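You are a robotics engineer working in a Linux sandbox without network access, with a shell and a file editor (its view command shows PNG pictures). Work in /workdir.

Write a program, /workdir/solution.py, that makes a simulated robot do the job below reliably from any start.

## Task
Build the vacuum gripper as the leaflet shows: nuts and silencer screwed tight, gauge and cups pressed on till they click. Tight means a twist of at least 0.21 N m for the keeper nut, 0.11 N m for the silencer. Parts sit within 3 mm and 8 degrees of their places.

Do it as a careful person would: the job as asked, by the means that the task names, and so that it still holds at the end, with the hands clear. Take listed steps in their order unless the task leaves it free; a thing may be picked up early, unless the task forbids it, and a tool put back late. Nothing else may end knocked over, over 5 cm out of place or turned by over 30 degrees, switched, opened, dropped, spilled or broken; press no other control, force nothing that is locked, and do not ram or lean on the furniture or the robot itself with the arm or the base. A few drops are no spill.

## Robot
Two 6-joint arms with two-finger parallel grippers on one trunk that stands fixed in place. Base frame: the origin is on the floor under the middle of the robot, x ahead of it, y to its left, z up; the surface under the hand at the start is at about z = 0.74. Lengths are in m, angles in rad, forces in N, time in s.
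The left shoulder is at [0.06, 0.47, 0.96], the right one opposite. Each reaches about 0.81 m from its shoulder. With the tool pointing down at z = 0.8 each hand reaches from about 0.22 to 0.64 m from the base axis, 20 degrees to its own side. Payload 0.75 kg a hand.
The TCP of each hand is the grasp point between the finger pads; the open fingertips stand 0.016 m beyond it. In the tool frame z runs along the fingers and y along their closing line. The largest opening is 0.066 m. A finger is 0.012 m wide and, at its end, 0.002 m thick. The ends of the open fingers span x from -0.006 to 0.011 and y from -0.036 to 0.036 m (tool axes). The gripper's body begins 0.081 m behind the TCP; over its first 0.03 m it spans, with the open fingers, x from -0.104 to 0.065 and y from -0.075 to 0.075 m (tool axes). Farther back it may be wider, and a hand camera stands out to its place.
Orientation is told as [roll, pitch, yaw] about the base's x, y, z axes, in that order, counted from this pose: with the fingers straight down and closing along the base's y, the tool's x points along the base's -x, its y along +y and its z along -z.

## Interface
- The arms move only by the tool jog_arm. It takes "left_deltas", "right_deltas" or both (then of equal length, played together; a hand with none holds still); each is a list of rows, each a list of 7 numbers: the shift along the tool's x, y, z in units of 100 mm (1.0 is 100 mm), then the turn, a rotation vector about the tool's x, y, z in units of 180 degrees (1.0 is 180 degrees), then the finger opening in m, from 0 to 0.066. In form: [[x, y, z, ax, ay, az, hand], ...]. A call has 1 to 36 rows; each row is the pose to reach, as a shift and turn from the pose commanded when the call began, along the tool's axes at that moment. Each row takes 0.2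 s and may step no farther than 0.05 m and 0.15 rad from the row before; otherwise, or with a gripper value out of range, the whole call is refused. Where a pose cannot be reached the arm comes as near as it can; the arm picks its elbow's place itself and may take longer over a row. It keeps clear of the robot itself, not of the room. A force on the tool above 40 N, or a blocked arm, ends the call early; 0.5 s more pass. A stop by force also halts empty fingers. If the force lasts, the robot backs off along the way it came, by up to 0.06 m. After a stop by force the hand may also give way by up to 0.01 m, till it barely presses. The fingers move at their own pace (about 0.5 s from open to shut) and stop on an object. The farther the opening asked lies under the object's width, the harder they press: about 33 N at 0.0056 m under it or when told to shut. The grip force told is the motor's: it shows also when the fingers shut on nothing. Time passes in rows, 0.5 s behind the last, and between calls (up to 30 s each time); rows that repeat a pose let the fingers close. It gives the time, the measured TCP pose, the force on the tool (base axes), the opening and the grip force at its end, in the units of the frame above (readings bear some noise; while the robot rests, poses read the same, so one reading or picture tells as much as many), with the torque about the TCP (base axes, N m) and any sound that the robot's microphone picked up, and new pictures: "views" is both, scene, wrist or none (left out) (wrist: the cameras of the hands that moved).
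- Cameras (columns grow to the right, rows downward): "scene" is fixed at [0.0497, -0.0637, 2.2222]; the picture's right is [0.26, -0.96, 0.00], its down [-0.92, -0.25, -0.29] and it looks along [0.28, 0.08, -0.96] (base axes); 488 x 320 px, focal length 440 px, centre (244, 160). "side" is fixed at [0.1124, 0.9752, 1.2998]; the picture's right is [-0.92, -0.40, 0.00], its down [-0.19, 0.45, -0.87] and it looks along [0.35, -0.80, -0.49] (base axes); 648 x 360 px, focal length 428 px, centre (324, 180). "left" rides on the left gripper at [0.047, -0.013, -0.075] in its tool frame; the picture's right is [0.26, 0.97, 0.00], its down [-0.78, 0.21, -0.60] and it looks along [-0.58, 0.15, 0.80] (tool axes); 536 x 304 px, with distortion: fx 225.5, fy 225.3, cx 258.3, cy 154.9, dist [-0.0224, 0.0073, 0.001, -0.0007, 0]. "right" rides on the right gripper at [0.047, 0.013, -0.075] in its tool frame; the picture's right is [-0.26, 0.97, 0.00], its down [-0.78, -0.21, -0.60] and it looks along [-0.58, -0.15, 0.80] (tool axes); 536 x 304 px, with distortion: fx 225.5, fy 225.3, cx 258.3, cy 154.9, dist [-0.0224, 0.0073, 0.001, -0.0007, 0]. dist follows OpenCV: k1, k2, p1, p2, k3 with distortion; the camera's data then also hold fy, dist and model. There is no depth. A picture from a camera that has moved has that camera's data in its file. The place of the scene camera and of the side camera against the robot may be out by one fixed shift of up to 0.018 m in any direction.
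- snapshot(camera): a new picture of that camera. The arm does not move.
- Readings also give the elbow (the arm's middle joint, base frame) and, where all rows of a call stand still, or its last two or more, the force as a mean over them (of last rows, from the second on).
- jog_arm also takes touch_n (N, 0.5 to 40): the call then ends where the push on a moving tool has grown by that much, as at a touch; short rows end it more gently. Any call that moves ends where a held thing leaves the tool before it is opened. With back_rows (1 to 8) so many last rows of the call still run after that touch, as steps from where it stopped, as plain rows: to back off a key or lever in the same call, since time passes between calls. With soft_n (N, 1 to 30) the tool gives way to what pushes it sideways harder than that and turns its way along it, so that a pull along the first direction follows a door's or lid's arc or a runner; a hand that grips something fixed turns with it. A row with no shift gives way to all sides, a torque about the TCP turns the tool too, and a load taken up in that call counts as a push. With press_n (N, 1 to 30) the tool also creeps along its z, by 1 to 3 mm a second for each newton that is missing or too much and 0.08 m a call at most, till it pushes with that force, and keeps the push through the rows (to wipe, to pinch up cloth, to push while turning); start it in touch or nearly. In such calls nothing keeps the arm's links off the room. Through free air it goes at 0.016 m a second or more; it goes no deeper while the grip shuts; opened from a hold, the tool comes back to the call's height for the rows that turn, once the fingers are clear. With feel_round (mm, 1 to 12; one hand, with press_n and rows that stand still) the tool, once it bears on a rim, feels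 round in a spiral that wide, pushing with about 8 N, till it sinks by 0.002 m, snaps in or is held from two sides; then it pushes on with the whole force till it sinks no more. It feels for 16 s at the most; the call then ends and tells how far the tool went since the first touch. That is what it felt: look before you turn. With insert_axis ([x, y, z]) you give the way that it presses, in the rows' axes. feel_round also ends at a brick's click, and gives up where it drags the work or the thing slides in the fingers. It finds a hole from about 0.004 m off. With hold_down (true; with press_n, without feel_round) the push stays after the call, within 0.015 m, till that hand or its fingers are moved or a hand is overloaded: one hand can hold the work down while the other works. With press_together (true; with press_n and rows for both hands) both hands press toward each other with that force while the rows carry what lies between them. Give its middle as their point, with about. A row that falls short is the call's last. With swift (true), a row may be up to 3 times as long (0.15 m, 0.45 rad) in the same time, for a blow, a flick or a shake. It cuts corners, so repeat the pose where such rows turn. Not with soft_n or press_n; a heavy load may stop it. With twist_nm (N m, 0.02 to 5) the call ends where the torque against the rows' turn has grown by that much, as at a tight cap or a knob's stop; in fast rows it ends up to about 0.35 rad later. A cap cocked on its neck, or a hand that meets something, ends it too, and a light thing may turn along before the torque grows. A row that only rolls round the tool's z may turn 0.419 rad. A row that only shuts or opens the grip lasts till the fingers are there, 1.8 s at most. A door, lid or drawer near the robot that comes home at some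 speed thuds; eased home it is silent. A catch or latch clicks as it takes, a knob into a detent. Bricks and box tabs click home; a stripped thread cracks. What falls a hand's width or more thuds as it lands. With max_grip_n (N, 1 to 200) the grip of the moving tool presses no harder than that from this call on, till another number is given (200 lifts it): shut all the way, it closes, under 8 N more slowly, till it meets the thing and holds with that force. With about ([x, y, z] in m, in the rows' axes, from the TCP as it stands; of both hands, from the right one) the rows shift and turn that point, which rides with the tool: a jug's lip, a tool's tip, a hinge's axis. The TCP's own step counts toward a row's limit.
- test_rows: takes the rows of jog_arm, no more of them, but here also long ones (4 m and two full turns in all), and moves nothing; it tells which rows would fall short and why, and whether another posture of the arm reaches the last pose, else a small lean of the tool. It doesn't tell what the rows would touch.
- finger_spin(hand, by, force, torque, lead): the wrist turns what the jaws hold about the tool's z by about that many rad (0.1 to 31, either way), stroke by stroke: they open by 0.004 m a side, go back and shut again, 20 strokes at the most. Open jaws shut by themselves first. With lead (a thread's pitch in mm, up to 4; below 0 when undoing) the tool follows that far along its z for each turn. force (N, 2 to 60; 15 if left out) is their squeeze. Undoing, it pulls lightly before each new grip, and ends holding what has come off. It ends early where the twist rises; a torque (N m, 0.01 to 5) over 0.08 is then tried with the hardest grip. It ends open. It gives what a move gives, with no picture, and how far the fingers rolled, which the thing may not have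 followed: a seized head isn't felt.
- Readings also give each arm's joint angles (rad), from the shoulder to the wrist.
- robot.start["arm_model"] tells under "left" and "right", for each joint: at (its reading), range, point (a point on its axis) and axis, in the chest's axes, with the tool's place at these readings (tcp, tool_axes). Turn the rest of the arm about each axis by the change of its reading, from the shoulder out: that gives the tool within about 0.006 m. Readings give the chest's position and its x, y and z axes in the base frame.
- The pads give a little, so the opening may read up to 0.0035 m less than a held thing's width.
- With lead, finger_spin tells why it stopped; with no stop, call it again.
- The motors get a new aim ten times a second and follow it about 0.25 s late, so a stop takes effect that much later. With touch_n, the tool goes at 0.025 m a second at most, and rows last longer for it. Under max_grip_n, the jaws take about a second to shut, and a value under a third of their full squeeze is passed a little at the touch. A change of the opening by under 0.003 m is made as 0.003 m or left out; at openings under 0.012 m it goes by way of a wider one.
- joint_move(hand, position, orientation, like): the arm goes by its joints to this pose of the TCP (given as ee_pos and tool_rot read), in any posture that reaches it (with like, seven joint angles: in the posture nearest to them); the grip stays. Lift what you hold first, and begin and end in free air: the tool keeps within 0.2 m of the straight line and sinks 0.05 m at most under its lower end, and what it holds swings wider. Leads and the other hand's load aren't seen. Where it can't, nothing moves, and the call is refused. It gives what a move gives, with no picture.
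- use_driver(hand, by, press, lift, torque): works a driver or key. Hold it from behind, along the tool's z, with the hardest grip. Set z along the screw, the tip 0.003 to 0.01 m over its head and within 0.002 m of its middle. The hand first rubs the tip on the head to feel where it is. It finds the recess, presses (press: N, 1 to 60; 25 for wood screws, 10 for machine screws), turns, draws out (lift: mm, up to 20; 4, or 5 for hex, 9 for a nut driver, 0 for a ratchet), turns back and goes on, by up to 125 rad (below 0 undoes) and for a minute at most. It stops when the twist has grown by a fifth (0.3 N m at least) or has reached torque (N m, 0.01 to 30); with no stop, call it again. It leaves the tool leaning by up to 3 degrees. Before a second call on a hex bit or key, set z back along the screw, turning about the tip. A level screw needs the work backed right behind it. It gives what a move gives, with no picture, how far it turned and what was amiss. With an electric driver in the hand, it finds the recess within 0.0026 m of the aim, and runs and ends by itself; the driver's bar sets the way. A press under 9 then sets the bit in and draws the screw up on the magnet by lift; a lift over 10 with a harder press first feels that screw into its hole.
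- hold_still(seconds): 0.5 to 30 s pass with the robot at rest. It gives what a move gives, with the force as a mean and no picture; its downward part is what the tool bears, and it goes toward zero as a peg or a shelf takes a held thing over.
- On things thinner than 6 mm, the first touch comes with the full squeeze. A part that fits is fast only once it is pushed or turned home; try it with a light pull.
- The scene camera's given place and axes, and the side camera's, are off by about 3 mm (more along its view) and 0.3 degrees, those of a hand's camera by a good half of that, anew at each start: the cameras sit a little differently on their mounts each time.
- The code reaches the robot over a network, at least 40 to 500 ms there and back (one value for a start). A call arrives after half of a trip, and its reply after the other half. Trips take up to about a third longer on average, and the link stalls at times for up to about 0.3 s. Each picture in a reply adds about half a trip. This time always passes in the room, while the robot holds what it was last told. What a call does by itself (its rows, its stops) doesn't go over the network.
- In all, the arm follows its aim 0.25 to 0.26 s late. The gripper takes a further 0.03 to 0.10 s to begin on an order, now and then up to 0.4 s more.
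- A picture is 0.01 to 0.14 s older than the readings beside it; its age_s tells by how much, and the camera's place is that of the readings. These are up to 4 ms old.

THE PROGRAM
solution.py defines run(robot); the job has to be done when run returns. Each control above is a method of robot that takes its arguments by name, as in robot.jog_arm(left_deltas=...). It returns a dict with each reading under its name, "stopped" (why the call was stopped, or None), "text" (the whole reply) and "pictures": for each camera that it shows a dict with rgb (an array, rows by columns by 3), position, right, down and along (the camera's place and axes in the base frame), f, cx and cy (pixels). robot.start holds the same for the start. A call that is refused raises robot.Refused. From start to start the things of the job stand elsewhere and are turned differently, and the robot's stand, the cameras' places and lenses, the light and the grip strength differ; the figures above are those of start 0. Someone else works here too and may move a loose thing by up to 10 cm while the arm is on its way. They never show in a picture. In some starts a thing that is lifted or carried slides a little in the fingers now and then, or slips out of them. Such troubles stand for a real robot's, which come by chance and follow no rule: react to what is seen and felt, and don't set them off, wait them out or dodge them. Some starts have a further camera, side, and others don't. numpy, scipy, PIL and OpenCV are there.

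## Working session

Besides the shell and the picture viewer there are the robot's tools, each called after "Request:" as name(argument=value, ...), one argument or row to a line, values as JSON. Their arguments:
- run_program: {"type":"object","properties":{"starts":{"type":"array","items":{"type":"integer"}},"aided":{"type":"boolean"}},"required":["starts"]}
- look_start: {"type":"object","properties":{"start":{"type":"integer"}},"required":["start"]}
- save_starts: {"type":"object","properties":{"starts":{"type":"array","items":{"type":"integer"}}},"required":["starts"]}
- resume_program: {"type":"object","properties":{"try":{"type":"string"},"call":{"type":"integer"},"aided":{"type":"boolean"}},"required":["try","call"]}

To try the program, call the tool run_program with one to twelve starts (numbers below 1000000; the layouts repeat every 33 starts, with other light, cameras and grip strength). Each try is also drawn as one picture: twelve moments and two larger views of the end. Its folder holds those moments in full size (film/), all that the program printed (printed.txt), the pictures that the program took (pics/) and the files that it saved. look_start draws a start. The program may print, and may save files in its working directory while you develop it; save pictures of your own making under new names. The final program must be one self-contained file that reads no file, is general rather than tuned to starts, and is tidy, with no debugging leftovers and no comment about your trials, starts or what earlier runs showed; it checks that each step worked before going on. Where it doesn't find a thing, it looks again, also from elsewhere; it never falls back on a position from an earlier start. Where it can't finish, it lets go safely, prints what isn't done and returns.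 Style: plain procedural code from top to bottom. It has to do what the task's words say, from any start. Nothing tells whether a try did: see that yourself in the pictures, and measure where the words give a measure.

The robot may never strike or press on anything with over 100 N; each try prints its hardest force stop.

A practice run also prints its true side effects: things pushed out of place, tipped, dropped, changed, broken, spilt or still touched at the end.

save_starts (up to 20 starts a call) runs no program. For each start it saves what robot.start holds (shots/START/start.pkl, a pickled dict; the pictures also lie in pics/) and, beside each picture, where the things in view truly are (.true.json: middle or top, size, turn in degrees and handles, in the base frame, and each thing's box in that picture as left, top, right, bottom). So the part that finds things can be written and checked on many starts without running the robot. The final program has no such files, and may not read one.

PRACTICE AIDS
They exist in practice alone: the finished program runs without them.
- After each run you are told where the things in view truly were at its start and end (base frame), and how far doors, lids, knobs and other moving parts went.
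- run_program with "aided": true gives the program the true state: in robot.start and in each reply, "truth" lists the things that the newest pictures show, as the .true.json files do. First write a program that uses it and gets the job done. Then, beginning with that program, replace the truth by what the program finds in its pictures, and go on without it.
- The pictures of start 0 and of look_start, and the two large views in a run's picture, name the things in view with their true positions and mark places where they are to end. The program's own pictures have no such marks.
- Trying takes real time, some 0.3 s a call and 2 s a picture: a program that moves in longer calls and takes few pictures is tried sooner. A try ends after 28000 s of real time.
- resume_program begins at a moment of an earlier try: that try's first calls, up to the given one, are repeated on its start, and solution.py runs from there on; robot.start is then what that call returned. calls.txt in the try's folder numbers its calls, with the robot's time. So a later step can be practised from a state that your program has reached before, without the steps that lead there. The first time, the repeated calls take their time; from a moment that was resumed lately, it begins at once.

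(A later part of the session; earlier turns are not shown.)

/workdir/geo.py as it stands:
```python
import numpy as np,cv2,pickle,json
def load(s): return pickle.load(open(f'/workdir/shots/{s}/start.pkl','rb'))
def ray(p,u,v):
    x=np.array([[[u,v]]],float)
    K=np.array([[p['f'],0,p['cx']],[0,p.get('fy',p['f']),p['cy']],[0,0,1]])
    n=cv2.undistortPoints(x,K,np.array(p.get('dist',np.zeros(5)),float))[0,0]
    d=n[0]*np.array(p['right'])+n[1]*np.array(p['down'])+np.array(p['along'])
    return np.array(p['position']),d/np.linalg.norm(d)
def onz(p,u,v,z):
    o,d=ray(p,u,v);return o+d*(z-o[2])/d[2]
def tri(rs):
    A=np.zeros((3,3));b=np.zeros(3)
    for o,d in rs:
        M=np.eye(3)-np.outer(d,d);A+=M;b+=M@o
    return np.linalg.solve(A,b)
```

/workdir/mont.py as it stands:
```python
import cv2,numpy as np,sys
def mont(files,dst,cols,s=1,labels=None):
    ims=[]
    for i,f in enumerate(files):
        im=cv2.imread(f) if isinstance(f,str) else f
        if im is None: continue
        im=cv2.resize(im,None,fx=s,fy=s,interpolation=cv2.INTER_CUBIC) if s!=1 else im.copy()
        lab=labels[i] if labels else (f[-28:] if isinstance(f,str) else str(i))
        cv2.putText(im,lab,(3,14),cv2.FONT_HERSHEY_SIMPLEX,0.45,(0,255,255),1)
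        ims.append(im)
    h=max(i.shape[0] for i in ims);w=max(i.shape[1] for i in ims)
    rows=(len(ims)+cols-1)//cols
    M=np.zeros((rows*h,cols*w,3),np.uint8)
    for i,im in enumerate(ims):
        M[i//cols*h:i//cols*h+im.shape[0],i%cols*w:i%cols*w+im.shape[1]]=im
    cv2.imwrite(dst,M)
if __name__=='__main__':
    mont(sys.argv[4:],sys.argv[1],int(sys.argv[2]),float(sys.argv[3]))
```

View /workdir/v/a.png

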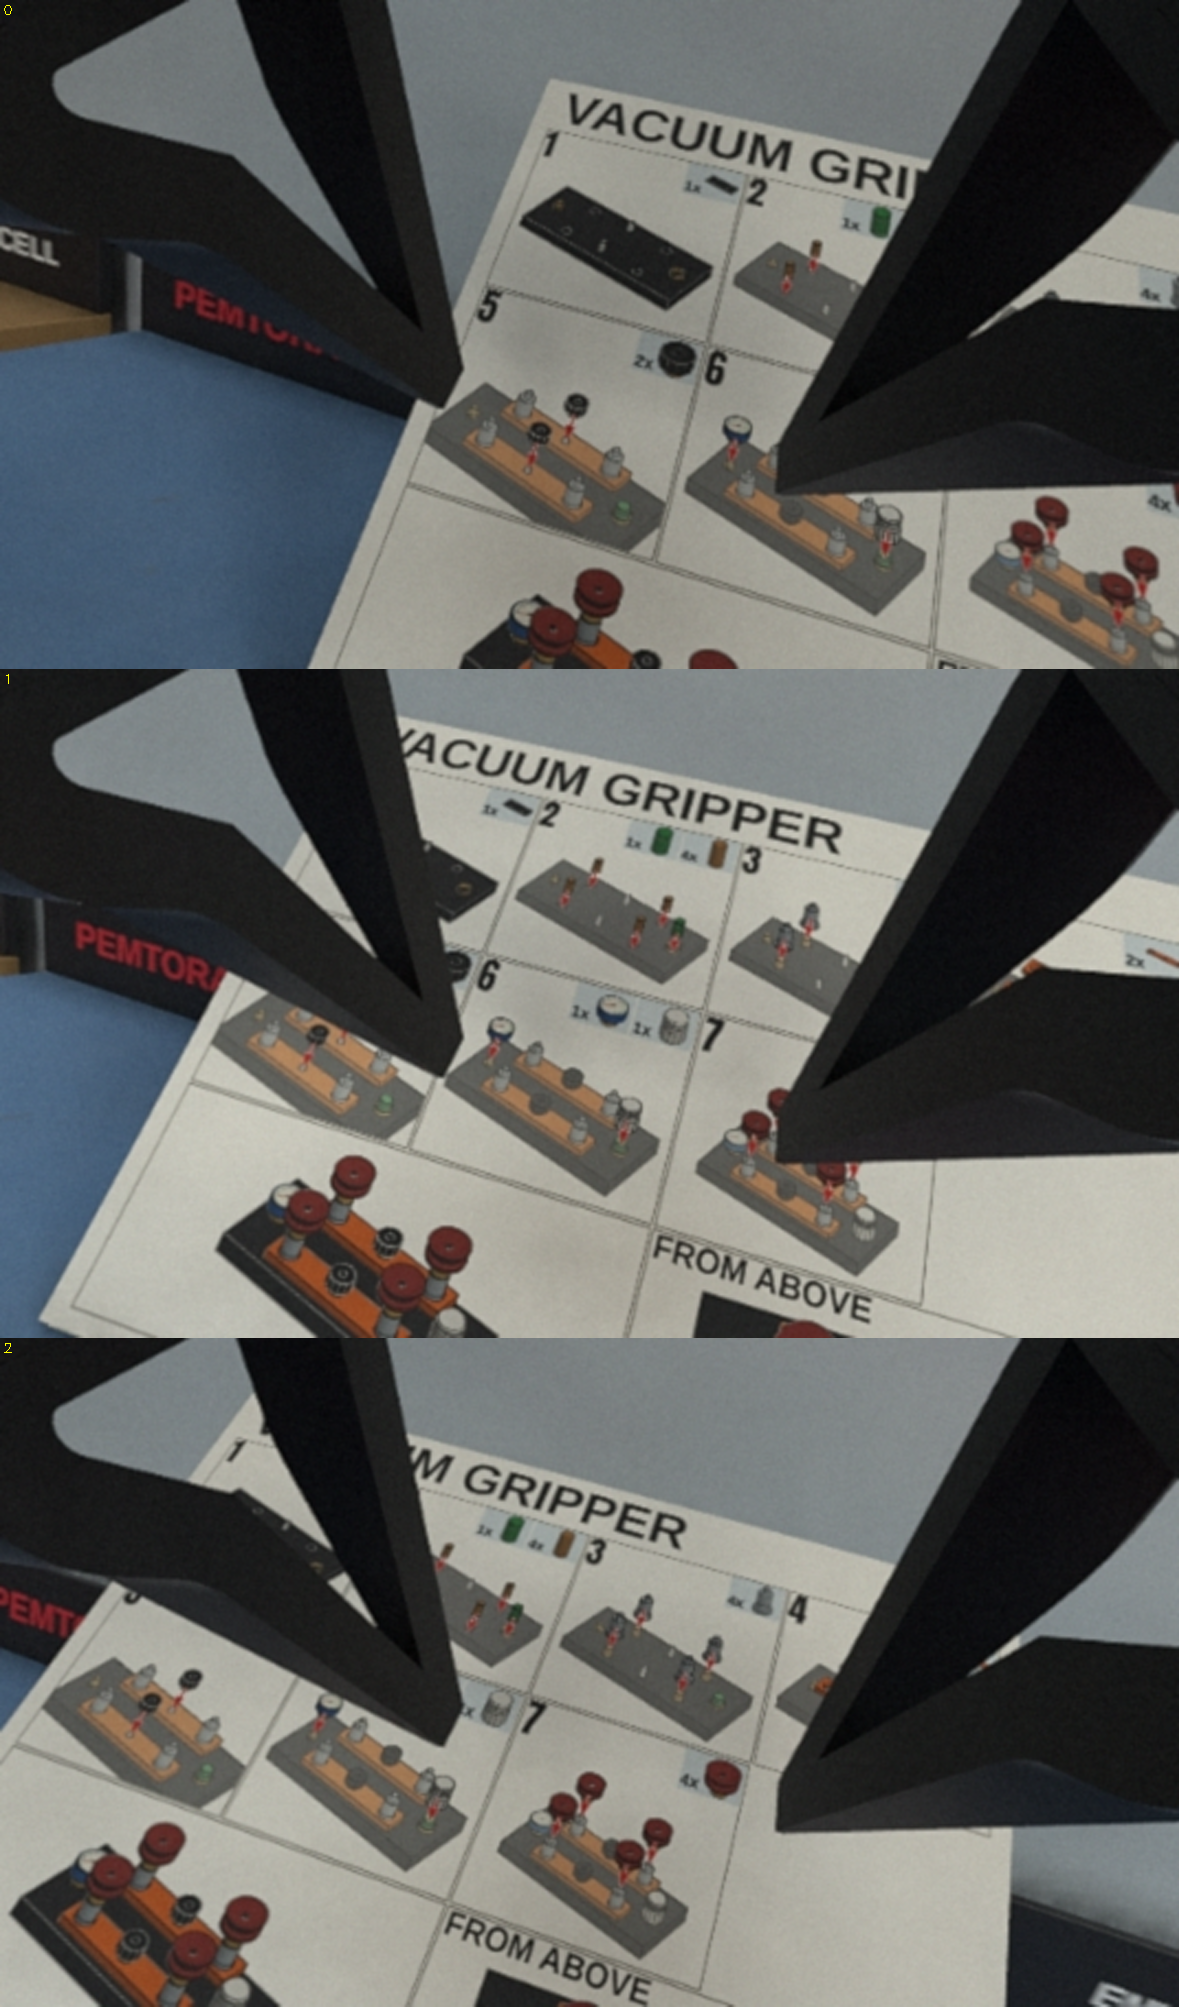

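View /workdir/v/b.png

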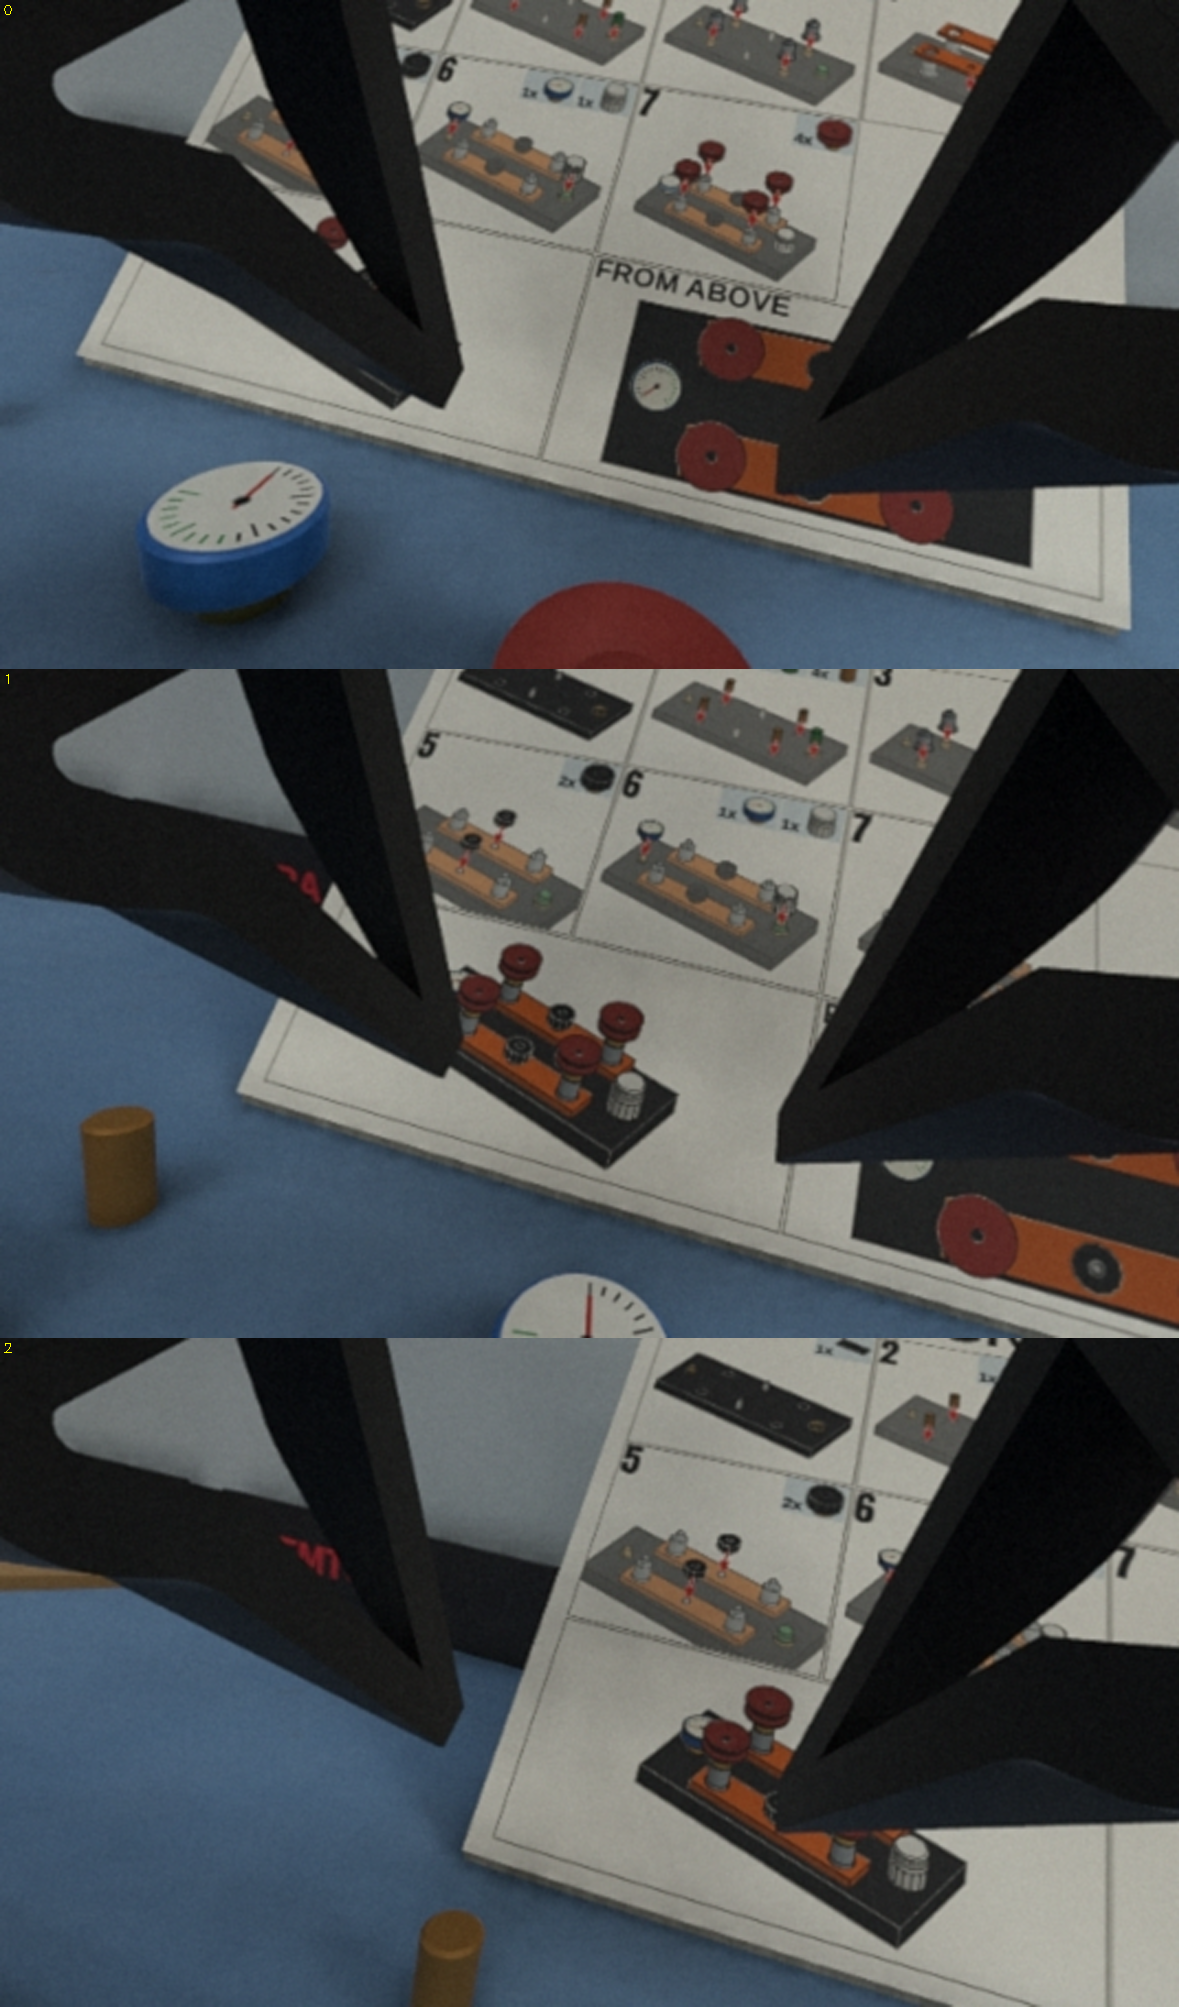

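```bash
cd /workdir; cat > xlib.py <<'E'
import numpy as np, os, sys, time, pickle
from scipy.spatial.transform import Rotation as Rot
np.set_printoptions(precision=4,suppress=True,linewidth=170)
R0=np.diag([-1.,1,-1])
def rmat(rpy): return Rot.from_euler('xyz',rpy).as_matrix()@R0
def rpy(R): return Rot.from_matrix(R@R0).as_euler('xyz')
class X:
    def __init__(s,robot):
        s.r=robot; s.last=robot.start; s.log=[dict(kind='start',r=robot.start)]
        st=robot.start
        s.cmd={h:[np.array(st[h+'_ee_pos']),rmat(st[h+'_tool_rot'])] for h in ('left','right')}
        s.open={h:st[h+'_opening'] if st[h+'_opening']<0.065 else 0.066 for h in ('left','right')}
    def path(s,h,poses,tag='',**kw):
        p0,Rc=s.cmd[h]
        rows=[[*map(float,Rc.T@(np.array(p)-p0)*10),*map(float,Rot.from_matrix(Rc.T@R).as_rotvec()/np.pi),float(s.open[h])] for p,R in poses]
        t=time.time()
        r=s.r.jog_arm(**{h+'_deltas':rows},**kw)
        s.cmd[h]=[np.array(poses[-1][0],float),poses[-1][1]]
        s.last=r
        s.log.append(dict(kind='jog',h=h,cmd=s.cmd[h],poses=poses,r=r,tag=tag,kw=kw,real=time.time()-t))
        return r
    def go(s,h,p,R=None,step=0.03,rest=2,o=None,**kw):
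        p0,Rc=s.cmd[h]; p=np.array(p,float)
        if R is None: R=Rc
        if o is not None: s.open[h]=o
        rv=Rot.from_matrix(Rc.T@R).as_rotvec()
        n=int(max(1,np.ceil(np.linalg.norm(p-p0)/step),np.ceil(np.linalg.norm(rv)/0.14)))
        poses=[(p0+(p-p0)*k/n,Rc@Rot.from_rotvec(rv*k/n).as_matrix()) for k in range(1,n+1)]
        poses+=[poses[-1]]*rest
        while len(poses)>36:
            s.path(h,poses[:30]); poses=poses[30:]
        return s.path(h,poses,**kw)
    def snap(s,cam,tag=''):
        r=s.r.snapshot(camera=cam); s.log.append(dict(kind='snap',h=cam,r=r,tag=tag,last=s.last)); return r
    def show(s,h,tag=''):
        r=s.last
        print(tag,'t',r['time_s'],'pos',np.array(r[h+'_ee_pos']),'err',((np.array(r[h+'_ee_pos'])-s.cmd[h][0])*1000).round(1),'rot',r[h+'_tool_rot'],'F',r.get(h+'_mean force',r[h+'_force']),'T',r[h+'_ft_torque'],'o',r[h+'_opening'],r[h+'_grasp_force'],r['stopped'])
    def save(s): pickle.dump(s.log,open('log.pkl','wb'))
E
cat > solution.py <<'E'
import sys; sys.path.insert(0,'/workdir')
from xlib import *
def run(robot):
    x=X(robot)
    rng=np.random.default_rng(0)
    try:
        x.go('right',(0.30,-0.45,1.0),rmat([0,0,0]))
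        x.go('left',(0.30,0.45,1.0),rmat([0,0,0]))
        x.snap('scene')
        for h,sg in (('left',1),('right',-1)):
            for p,a in [((0.46,0.1,0.98),(0,0,0)),((0.47,0.1,0.90),(0,0,0)),((0.47,0.1,0.90),(0,0.4,0)),((0.45,0.17,0.84),(0,0,0)),((0.53,0.17,0.84),(0,0,0)),((0.53,0.1,0.84),(0,0,0)),
                    ((0.45,0.1,0.84),(0,0,0)),((0.45,0.03,0.84),(0,0,0)),((0.53,0.03,0.84),(0,0,0)),((0.49,-0.02,0.82),(0,0,0)),((0.49,-0.02,0.86),(0,0,-0.8*sg)),((0.49,0.1,0.87),(0,0,-0.8*sg)),((0.49,0.1,0.87),(0,0,-1.5*sg)),((0.49,0.19,0.84),(0,0,-0.8*sg)),((0.49,0.1,0.87),(0,0,0.8*sg)),((0.46,0.1,0.95),(0,0.2,0))]:
                x.go(h,p,rmat(a),views='wrist'); x.show(h)
            x.go(h,(0.30,0.45*sg,1.0),rmat([0,0,0]))
    finally: x.save()
E
```

```text
(no output)
```

Request:
run_program(
  starts=[0],
)

```text
start 0: the program ran to its end; ended at 90 s after 37 calls; force stops 0; side effects: none; picture: runs/004_start0/film.png
truly, at the start (base frame, m): bronze filter middle [0.628, 0.326, 0.755], turned 137.0 degrees; cup stem middle [0.276, 0.515, 0.765], turned -95.0 degrees; bronze filter middle [0.464, 0.302, 0.755], turned -126.0 degrees; cup stem middle [0.57, 0.592, 0.765], turned 141.0 degrees; bronze filter middle [0.332, 0.14, 0.755], turned -10.0 degrees; cup stem middle [0.392, 0.415, 0.765], turned -36.0 degrees; bronze filter middle [0.456, 0.509, 0.755], turned -3.0 degrees; cup stem middle [0.319, 0.08, 0.765], turned 104.0 degrees; keeper bar middle [0.418, -0.158, 0.745], turned 83.0 degrees; keeper bar middle [0.315, -0.249, 0.745], turned 85.0 degrees; ejector cartridge middle [0.497, 0.405, 0.756], turned 8.0 degrees; bellows cup middle [0.6, 0.092, 0.758], turned -62.0 degrees; bellows cup middle [0.667,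 -0.318, 0.758], turned 82.0 degrees; bellows cup middle [0.38, -0.397, 0.758], turned 1.0 degrees; bellows cup middle [0.527, -0.261, 0.758], turned -42.0 degrees; keeper nut middle [0.508, -0.102, 0.75], turned 4.0 degrees
truly, at the end (base frame, m): bronze filter middle [0.628, 0.326, 0.755], turned 137.0 degrees; cup stem middle [0.276, 0.515, 0.765], turned -95.0 degrees; bronze filter middle [0.464, 0.302, 0.755], turned -126.0 degrees; cup stem middle [0.57, 0.592, 0.765], turned 141.0 degrees; bronze filter middle [0.332, 0.14, 0.755], turned -10.0 degrees; cup stem middle [0.392, 0.415, 0.765], turned -36.0 degrees; bronze filter middle [0.456, 0.509, 0.755], turned -3.0 degrees; cup stem middle [0.319, 0.08, 0.765], turned 104.0 degrees; keeper bar middle [0.418, -0.158, 0.745], turned 83.0 degrees; keeper bar middle [0.315, -0.249, 0.745], turned 85.0 degrees; ejector cartridge middle [0.497, 0.405, 0.756], turned 8.0 degrees; bellows cup middle [0.6, 0.092, 0.758], turned -62.0 degrees; bellows cup middle [0.667, -0.318, 0.758], turned 82.0 degrees; bellows cup middle [0.38, -0.397, 0.758], turned 1.0 degrees; bellows cup middle [0.527, -0.261, 0.758], turned -42.0 degrees; keeper nut middle [0.508, -0.102, 0.75], turned 4.0 degrees
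-0.24, 0.01] o 0.0661 0.0 None
 t 51.7 pos [ 0.4198 -0.0385  0.9883] err [ -40.2 -138.5    8.3] rot [0.002, -0.007, -0.003] F [-3.6, -6.0, -1.7] T [0.18, -0.1, 0.03] o 0.0661 0.0 None
 t 53.7 pos [ 0.4286 -0.0375  0.8904] err [ -41.4 -137.5   -9.6] rot [-0.024, 0.014, -0.004] F [11.32, 13.5, 0.37] T [-0.19, 0.18, -0.03] o 0.0661 0.0 None
 t 55.1 pos [ 0.4297 -0.0379  0.9109] err [ -40.3 -137.9   10.9] rot [0.009, 0.143, 0.002] F [-5.8, -6.1, 0.5] T [0.09, -0.18, -0.03] o 0.0661 0.1 None
 t 57.3 pos [0.4253 0.0308 0.8429] err [ -24.7 -139.2    2.9] rot [-0.002, -0.243, 0.0] F [4.24, 6.32, 1.13] T [-0.19, 0.17, -0.03] o 0.0661 0.1 None
 t 58.5 pos [0.4418 0.033  0.869 ] err [ -88.2 -137.    29. ] rot [0.028, -0.264, -0.005] F [-3.6, -5.9, 5.9] T [0.13, -0.1, 0.04] o 0.0661 0.0 None
 t 60.5 pos [ 0.4366 -0.0423  0.8289] err [ -93.4 -142.3  -11.1] rot [-0.026, -0.221, 0.002] F [7.55, 10.59, -1.96] T [-0.15, 0.16, -0.04] o 0.0661 0.0 None
 t 62.5 pos [ 0.362  -0.0452  0.8131] err [ -88.  -145.2  -26.9] rot [-0.028, -0.23, 0.003] F [5.31, 8.79, -2.78] T [-0.13, 0.13, -0.05] o 0.0661 0.0 None
 t 64.5 pos [ 0.3603 -0.1129  0.8159] err [ -89.7 -142.9  -24.1] rot [-0.019, -0.231, 0.0] F [4.47, 7.19, -3.04] T [-0.19, 0.13, -0.08] o 0.0661 0.1 None
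 t 66.5 pos [ 0.4387 -0.1106  0.851 ] err [ -91.3 -140.6   11. ] rot [0.007, -0.248, -0.002] F [-5.78, -6.03, 0.55] T [0.12, -0.21, 0.07] o 0.0661 0.0 None
 t 68.5 pos [ 0.4028 -0.1622  0.8066] err [ -87.2 -142.2  -13.4] rot [-0.016, -0.225, 0.007] F [5.05, 5.83, -3.45] T [-0.18, 0.16, -0.08] o 0.0661 0.1 None
 t 71.1 pos [ 0.3969 -0.1625  0.846 ] err [ -93.1 -142.5  -14. ] rot [-0.173, -0.159, 0.806] F [4.89, 4.64, -3.25] T [0.14, -0.15, 0.05] o 0.0661 0.1 None
 t 73.5 pos [ 0.3956 -0.0429  0.8695] err [ -94.4 -142.9   -0.5] rot [-0.176, -0.181, 0.812] F [-5.15, -7.97, -0.08] T [0.19, -0.15, 0.08] o 0.0661 0.0 None
 t 75.8 pos [ 0.3955 -0.0422  0.8683] err [ -94.5 -142.2   -1.7] rot [-0.248, -0.021, 1.496] F [-5.8, -8.32, -0.09] T [0.25, -0.09, 0.04] o 0.0661 0.1 None
 t 78.2 pos [0.4037 0.0486 0.8391] err [ -86.3 -141.4   -0.9] rot [-0.178, -0.171, 0.815] F [-6.4, -12.21, 0.11] T [0.2, -0.23, 0.08] o 0.0661 0.1 None
 t 82.0 pos [ 0.392  -0.0428  0.8499] err [ -98.  -142.8  -20.1] rot [0.152, -0.176, -0.81] F [6.1, 10.47, -1.57] T [-0.18, 0.14, -0.11] o 0.0661 0.2 None
 t 84.6 pos [ 0.3458 -0.0443  0.918 ] err [-114.2 -144.3  -32. ] rot [-0.026, -0.033, -0.007] F [0.47, 0.23, -4.28] T [0.19, -0.21, 0.01] o 0.0661 0.1 None
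```

```bash
cd /workdir; head -17 runs/004_start0/printed.txt; python3 - <<'E'
import pickle
L=pickle.load(open('runs/004_start0/log.pkl','rb'))
for e in L[20:24]:
    print(e['h'],e['cmd'][0],e['real']);print('\n'.join(l for l in e['r']['text'].split('\n') if not l.startswith('left') and not l.startswith('chest')))
print([round(e.get('real',0),1) for e in L])
E
```

```text
 t 11.1 pos [0.4593 0.1012 0.9831] err [-0.7  1.2  3.1] rot [-0.005, -0.002, 0.0] F [-10.68, 9.67, -4.46] T [-0.07, -0.11, -0.01] o 0.0661 0.1 None
 t 13.1 pos [0.4701 0.0978 0.9087] err [ 0.1 -2.2  8.7] rot [-0.011, -0.009, 0.0] F [2.38, -2.3, 3.23] T [0.19, 0.15, -0.01] o 0.0661 0.0 None
 t 14.8 pos [0.4696 0.0983 0.9056] err [-0.4 -1.7  5.6] rot [-0.009, 0.25, -0.006] F [-3.1, 2.9, 0.7] T [-0.1, -0.21, 0.05] o 0.0661 0.0 None
 t 17.2 pos [0.455  0.171  0.8259] err [  5.    1.  -14.1] rot [0.011, -0.113, -0.003] F [8.73, -6.28, -2.84] T [0.05, 0.1, 0.02] o 0.0661 0.1 None
 t 19.2 pos [0.5342 0.1698 0.8524] err [ 4.2 -0.2 12.4] rot [-0.007, -0.138, -0.002] F [-10.12, 6.48, -0.17] T [-0.12, -0.26, -0.02] o 0.0661 0.1 None
 t 21.1 pos [0.5362 0.0997 0.8514] err [ 6.2 -0.3 11.4] rot [-0.007, -0.134, -0.004] F [-12.89, 10.92, -0.81] T [-0.19, -0.16, -0.03] o 0.0661 0.1 None
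 t 23.1 pos [0.4551 0.1027 0.8218] err [  5.1   2.7 -18.2] rot [0.019, -0.111, -0.005] F [9.6, -9.39, -2.27] T [0.17, 0.2, 0.04] o 0.0661 0.1 None
 t 25.1 pos [0.4563 0.0307 0.8411] err [6.3 0.7 1.1] rot [-0.005, -0.136, -0.004] F [-9.61, 11.7, -0.1] T [-0.21, -0.11, -0.02] o 0.0661 0.1 None
 t 26.6 pos [0.4965 0.031  0.8448] err [-33.5   1.    4.8] rot [0.0, -0.138, 0.0] F [-3.6, 3.8, 2.1] T [-0.07, -0.07, 0.05] o 0.0661 0.1 None
 t 27.8 pos [0.4932 0.0248 0.8433] err [ 3.2 44.8 23.3] rot [-0.009, -0.145, 0.0] F [-3.2, 3.4, 1.3] T [-0.17, -0.1, -0.04] o 0.0661 0.1 None
 t 30.0 pos [0.4855 0.0272 0.8696] err [-4.5 47.2  9.6] rot [0.089, -0.1, -0.733] F [-2.1, 2.3, -1.2] T [-0.19, -0.14, -0.02] o 0.0661 0.0 None
 t 32.4 pos [0.468  0.1521 0.863 ] err [-22.   52.1  -7. ] rot [0.087, -0.054, -0.737] F [4.98, -4.26, -2.66] T [0.21, 0.17, 0.0] o 0.0661 0.0 None
 t 34.8 pos [0.4717 0.1493 0.8674] err [-18.3  49.3  -2.6] rot [0.112, 0.0, -1.435] F [1.87, -1.35, -3.36] T [0.12, 0.02, -0.03] o 0.0661 0.1 None
 t 37.2 pos [0.4717 0.2354 0.8413] err [-18.3  45.4   1.3] rot [0.078, -0.084, -0.742] F [7.6, -5.01, -2.47] T [-0.06, -0.01, -0.03] o 0.0661 0.0 None
 t 41.0 pos [0.4754 0.1473 0.8868] err [-14.6  47.3  16.8] rot [-0.112, -0.082, 0.869] F [-8.04, 6.74, -0.78] T [-0.09, -0.11, -0.01] o 0.0661 0.1 None
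 t 43.5 pos [0.4345 0.147  0.9436] err [-25.5  47.   -6.4] rot [0.009, 0.084, 0.068] F [-1.09, 1.18, -4.76] T [-0.12, -0.24, 0.01] o 0.0661 0.0 None
 t 51.7 pos [ 0.4198 -0.0385  0.9883] err [ -40.2 -138.5    8.3] rot [0.002, -0.007, -0.003] F [-3.6, -6.0, -1.7] T [0.18, -0.1, 0.03] o 0.0661 0.0 None
left [0.3  0.45 1.  ] 2.374551773071289
time_s: 47.5
right_ee_pos: [0.2983, -0.4493, 0.9996]
right_tool_rot: [0.01, 0.0, -0.005]
right_force: [2.2, 0.3, -0.2]
right_mean force: [1.46, 0.17, -0.34]
right_ft_torque: [0.02, -0.02, 0.0]
right_opening: 0.0661
right_grasp_force: 0.1
right_joint angles: [0.077, -0.375, 0.0, 2.152, 0.01, 1.363, 0.079]
right_elbow: [0.006, -0.4741, 1.261]
right [0.46 0.1  0.98] 3.985180616378784
time_s: 51.7
right_ee_pos: [0.4198, -0.0385, 0.9883]
right_tool_rot: [0.002, -0.007, -0.003]
right_force: [-3.6, -6.0, -1.7]
right_ft_torque: [0.18, -0.1, 0.03]
right_opening: 0.0661
right_grasp_force: 0.0
right_joint angles: [0.876, 0.951, 0.0, 0.272, -0.003, 1.913, 0.878]
right_elbow: [0.2381, -0.2561, 1.086]
right hand out of reach, approached as far as the arm can: row 16 (row 16: the arm is stretched; short by 0.03 m and 0.0 rad)
right joints allow a turn about the tool's z of: [2.094, -3.84]
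right [0.47 0.1  0.9 ] 2.21606183052063
time_s: 53.7
right_ee_pos: [0.4286, -0.0375, 0.8904]
right_tool_rot: [-0.024, 0.014, -0.004]
right_force: [10.9, 13.7, 0.5]
right_mean force: [11.32, 13.5, 0.37]
right_ft_torque: [-0.19, 0.18, -0.03]
right_opening: 0.0661
right_grasp_force: 0.0
right_joint angles: [0.867, 0.915, 0.0, 0.677, -0.003, 1.578, 0.869]
right_elbow: [0.2371, -0.2609, 1.096]
right joints allow a turn about the tool's z of: [2.094, -3.84]
right [0.47 0.1  0.9 ] 1.6357262134552002
time_s: 55.1
right_ee_pos: [0.4297, -0.0379, 0.9109]
right_tool_rot: [0.009, 0.143, 0.002]
right_force: [-5.8, -6.1, 0.5]
right_ft_torque: [0.09, -0.18, -0.03]
right_opening: 0.0661
right_grasp_force: 0.1
right_joint angles: [0.824, 1.08, 0.0, 0.288, 0.117, 1.862, 0.85]
right_elbow: [0.259, -0.2551, 1.0491]
right hand out of reach, approached as far as the arm can: row 2 (row 2: the arm is stretched; short by 0.001 m and 0.105 rad)
right joints allow a turn about the tool's z of: [2.094, -3.84]
[0, 2.0, 2.0, 0, 4.0, 1.6, 1.7, 2.0, 1.6, 1.8, 1.7, 1.9, 1.6, 1.2, 2.6, 2.4, 2.0, 2.0, 3.5, 2.9, 2.4, 4.0, 2.2, 1.6, 2.2, 1.3, 1.8, 2.3, 1.8, 1.8, 2.7, 2.7, 2.1, 2.3, 2.5, 3.1, 2.7, 4.6]
```

View /workdir/runs/004_start0/film.png

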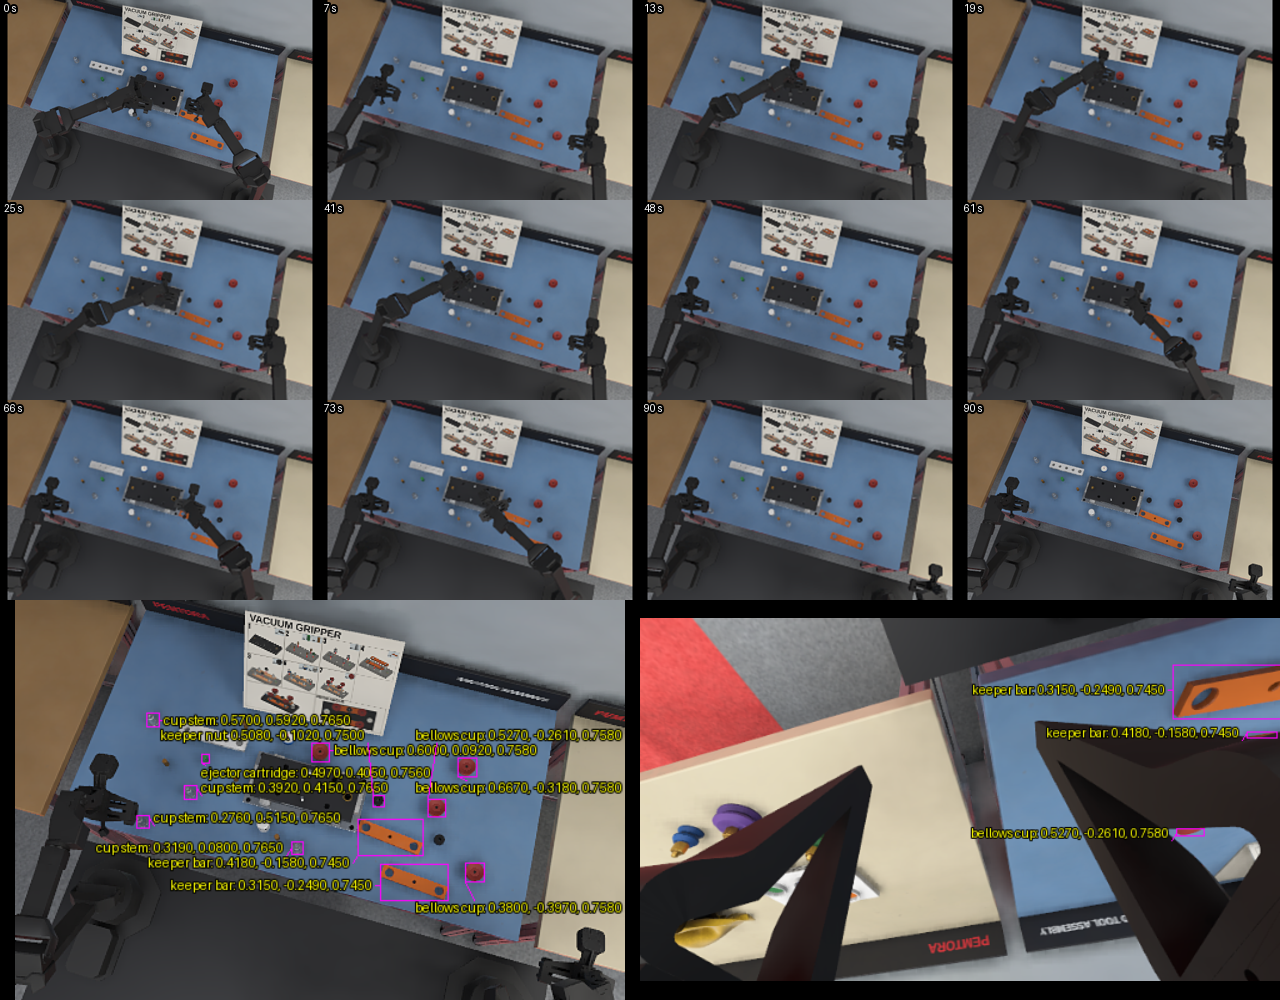

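```bash
cd /workdir; ls runs/004_start0/pics | grep png | tr '\n' ' '; python3 mont.py v/a.png 3 1.2 $(ls runs/004_start0/pics/0*_left.png | sed -n 2,16p)
```

```text
000_left.png 000_right.png 000_scene.png 000_side.png 004_scene.png 005_left.png 006_left.png 008_left.png 009_left.png 010_left.png 012_left.png 013_left.png 014_left.png 016_left.png 017_left.png 018_left.png 019_left.png 021_left.png 022_left.png 023_left.png 025_left.png 028_right.png 029_right.png 031_right.png 032_right.png 033_right.png 034_right.png 036_right.png 037_right.png 038_right.png 040_right.png 041_right.png 042_right.png 044_right.png 045_right.png 046_right.png 048_right.png 
```

View /workdir/v/a.png

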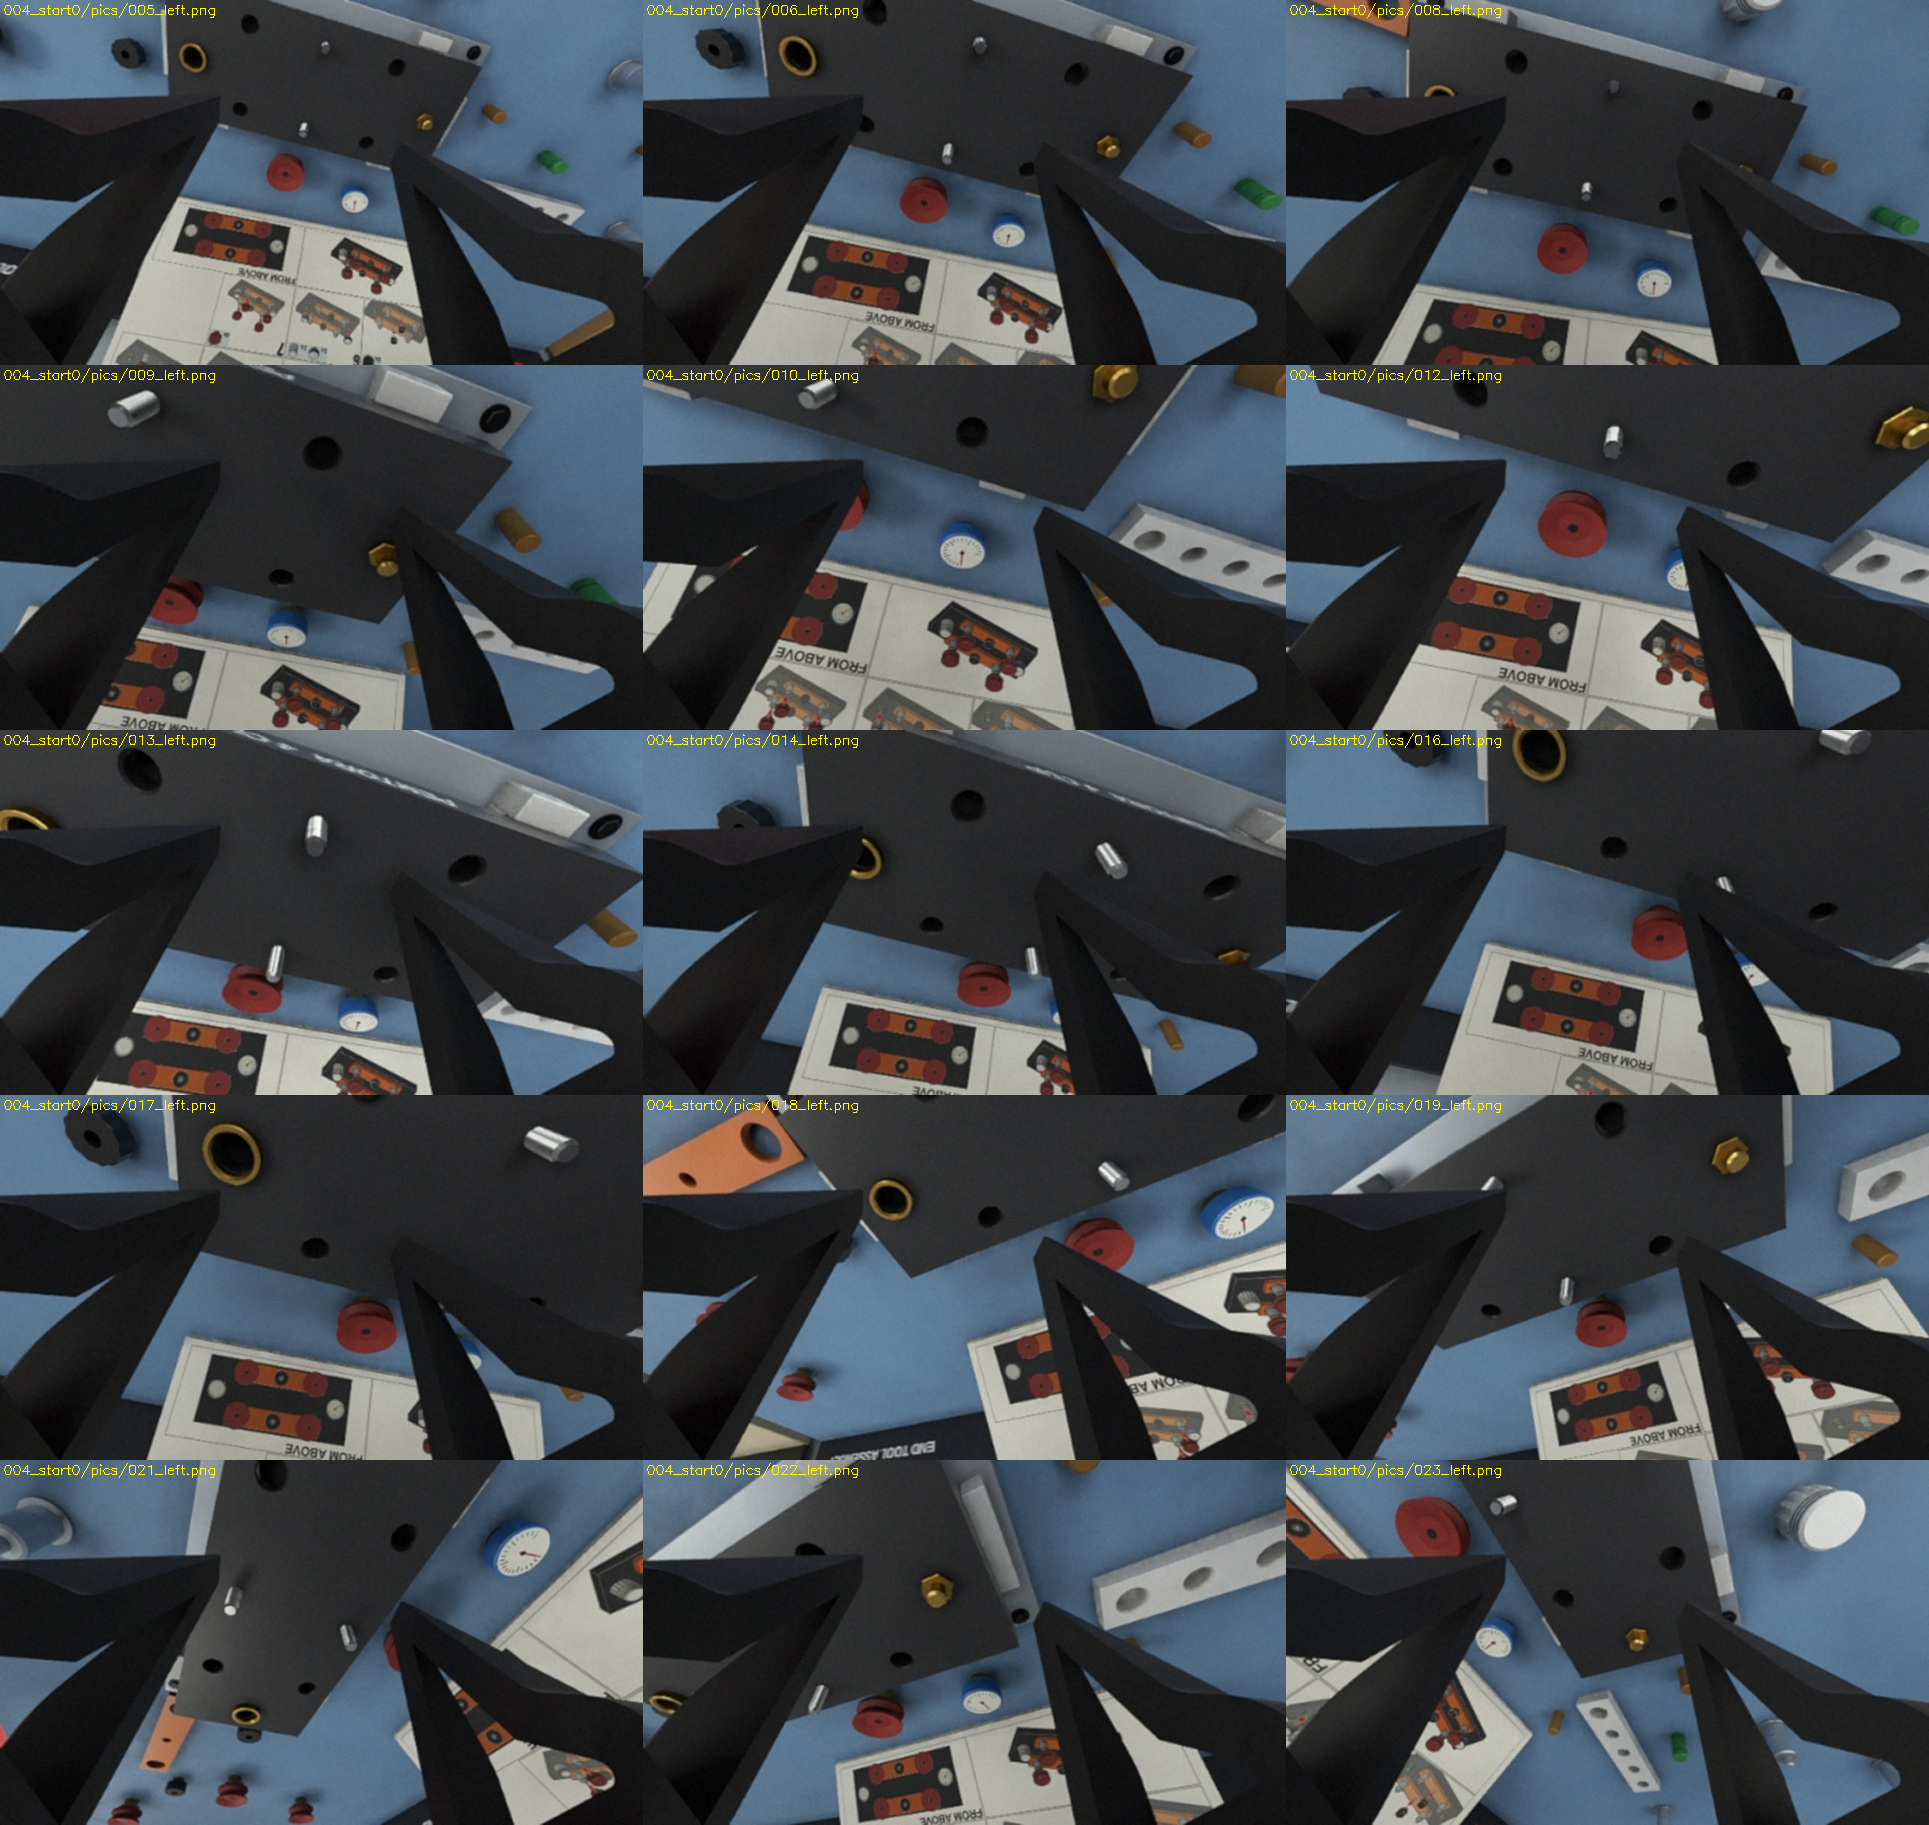

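```bash
cd /workdir; cat >> geo.py <<'E'
def proj(p,X):
    X=np.atleast_2d(X)-np.array(p['position'])
    x=X@np.array(p['right']);y=X@np.array(p['down']);z=X@np.array(p['along'])
    x=x/z;y=y/z
    if 'dist' in p:
        k1,k2,p1,p2,k3=p['dist'];r2=x*x+y*y;g=1+k1*r2+k2*r2*r2
        x,y=x*g+2*p1*x*y+p2*(r2+2*x*x),y*g+p1*(r2+2*y*y)+2*p2*x*y
    return np.stack([p['f']*x+p['cx'],p.get('fy',p['f'])*y+p['cy']],-1)
def truth(s,c='scene'): return json.load(open(f'/workdir/shots/{s}/pics/000_{c}.true.json'))['things']
def ortho(p,z,x0=0.15,x1=0.9,y0=-0.6,y1=0.75,res=0.002):
    xs=np.arange(x1,x0,-res);ys=np.arange(y1,y0,-res)
    Xg,Yg=np.meshgrid(xs,ys,indexing='ij')
    uv=proj(p,np.stack([Xg.ravel(),Yg.ravel(),np.full(Xg.size,z)],1)).reshape(*Xg.shape,2).astype(np.float32)
    return cv2.remap(p['rgb'],uv[...,0],uv[...,1],cv2.INTER_CUBIC)
E
python3 - <<'E'
from geo import *
from mont import mont
ims=[]
for s in range(33):
    S=load(s);p=S['pictures']['scene']
    im=ortho(p,0.775,0.2,0.8,-0.2,0.4,0.002)[...,::-1].copy()
    for sy,c in ((0.47,(0,255,0)),(-0.47,(0,0,255))):
        cv2.circle(im,(int((0.4-sy)/0.002),int((0.8-0.06)/0.002)),int(0.595/0.002),c,1)
    ims.append(im)
mont(ims,'v/a.png',7,0.95)
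import collections
D=collections.defaultdict(list)
for s in range(33):
    for t in truth(s): D[t['name']].append(t['centre']+[t['yaw']]+t['foot_top_z'])
np.set_printoptions(precision=3,suppress=True)
for k,v in D.items():
    v=np.array(v);dl=np.hypot(v[:,0]-.06,v[:,1]-.47);dr=np.hypot(v[:,0]-.06,v[:,1]+.47)
    print(k,v.min(0),v.max(0),'dl',np.percentile(dl,[0,10,50,90,100]),'dr',np.percentile(dr,[0,10,50,90,100]), 'min',np.percentile(np.minimum(dl,dr),[50,90,95,100]))
E
```

```text
bronze filter [   0.234   -0.101    0.747 -170.       0.737    0.755] [  0.721   0.617   0.759 180.      0.744   0.774] dl [0.228 0.313 0.46  0.634 0.811] dr [0.544 0.711 0.886 1.081 1.25 ] min [0.46  0.634 0.663 0.718]
cup stem [   0.196   -0.062    0.765 -174.       0.74     0.79 ] [  0.744   0.652   0.765 174.      0.74    0.79 ] dl [0.219 0.304 0.429 0.646 0.749] dr [0.477 0.636 0.866 1.072 1.26 ] min [0.429 0.646 0.68  0.719]
keeper bar [   0.218   -0.496    0.745 -160.       0.74     0.75 ] [  0.682   0.019   0.745 179.      0.74    0.75 ] dl [0.501 0.65  0.788 0.952 1.028] dr [0.267 0.301 0.382 0.495 0.66 ] min [0.382 0.494 0.533 0.66 ]
ejector cartridge [   0.194   -0.157    0.756 -166.       0.74     0.772] [  0.749   0.579   0.756 163.      0.74    0.772] dl [0.19  0.33  0.454 0.684 0.836] dr [0.542 0.599 0.852 1.04  1.239] min [0.454 0.66  0.679 0.695]
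bellows cup [   0.22    -0.554    0.758 -178.       0.74     0.776] [  0.764   0.137   0.758 175.      0.74    0.776] dl [0.427 0.657 0.861 1.042 1.15 ] dr [0.277 0.416 0.55  0.665 0.779] min [0.54  0.66  0.687 0.725]
keeper nut [   0.29    -0.548    0.75  -179.       0.74     0.761] [  0.717  -0.022   0.75  174.      0.74    0.761] dl [0.629 0.727 0.893 0.975 1.11 ] dr [0.247 0.407 0.522 0.636 0.706] min [0.522 0.636 0.689 0.706]
```

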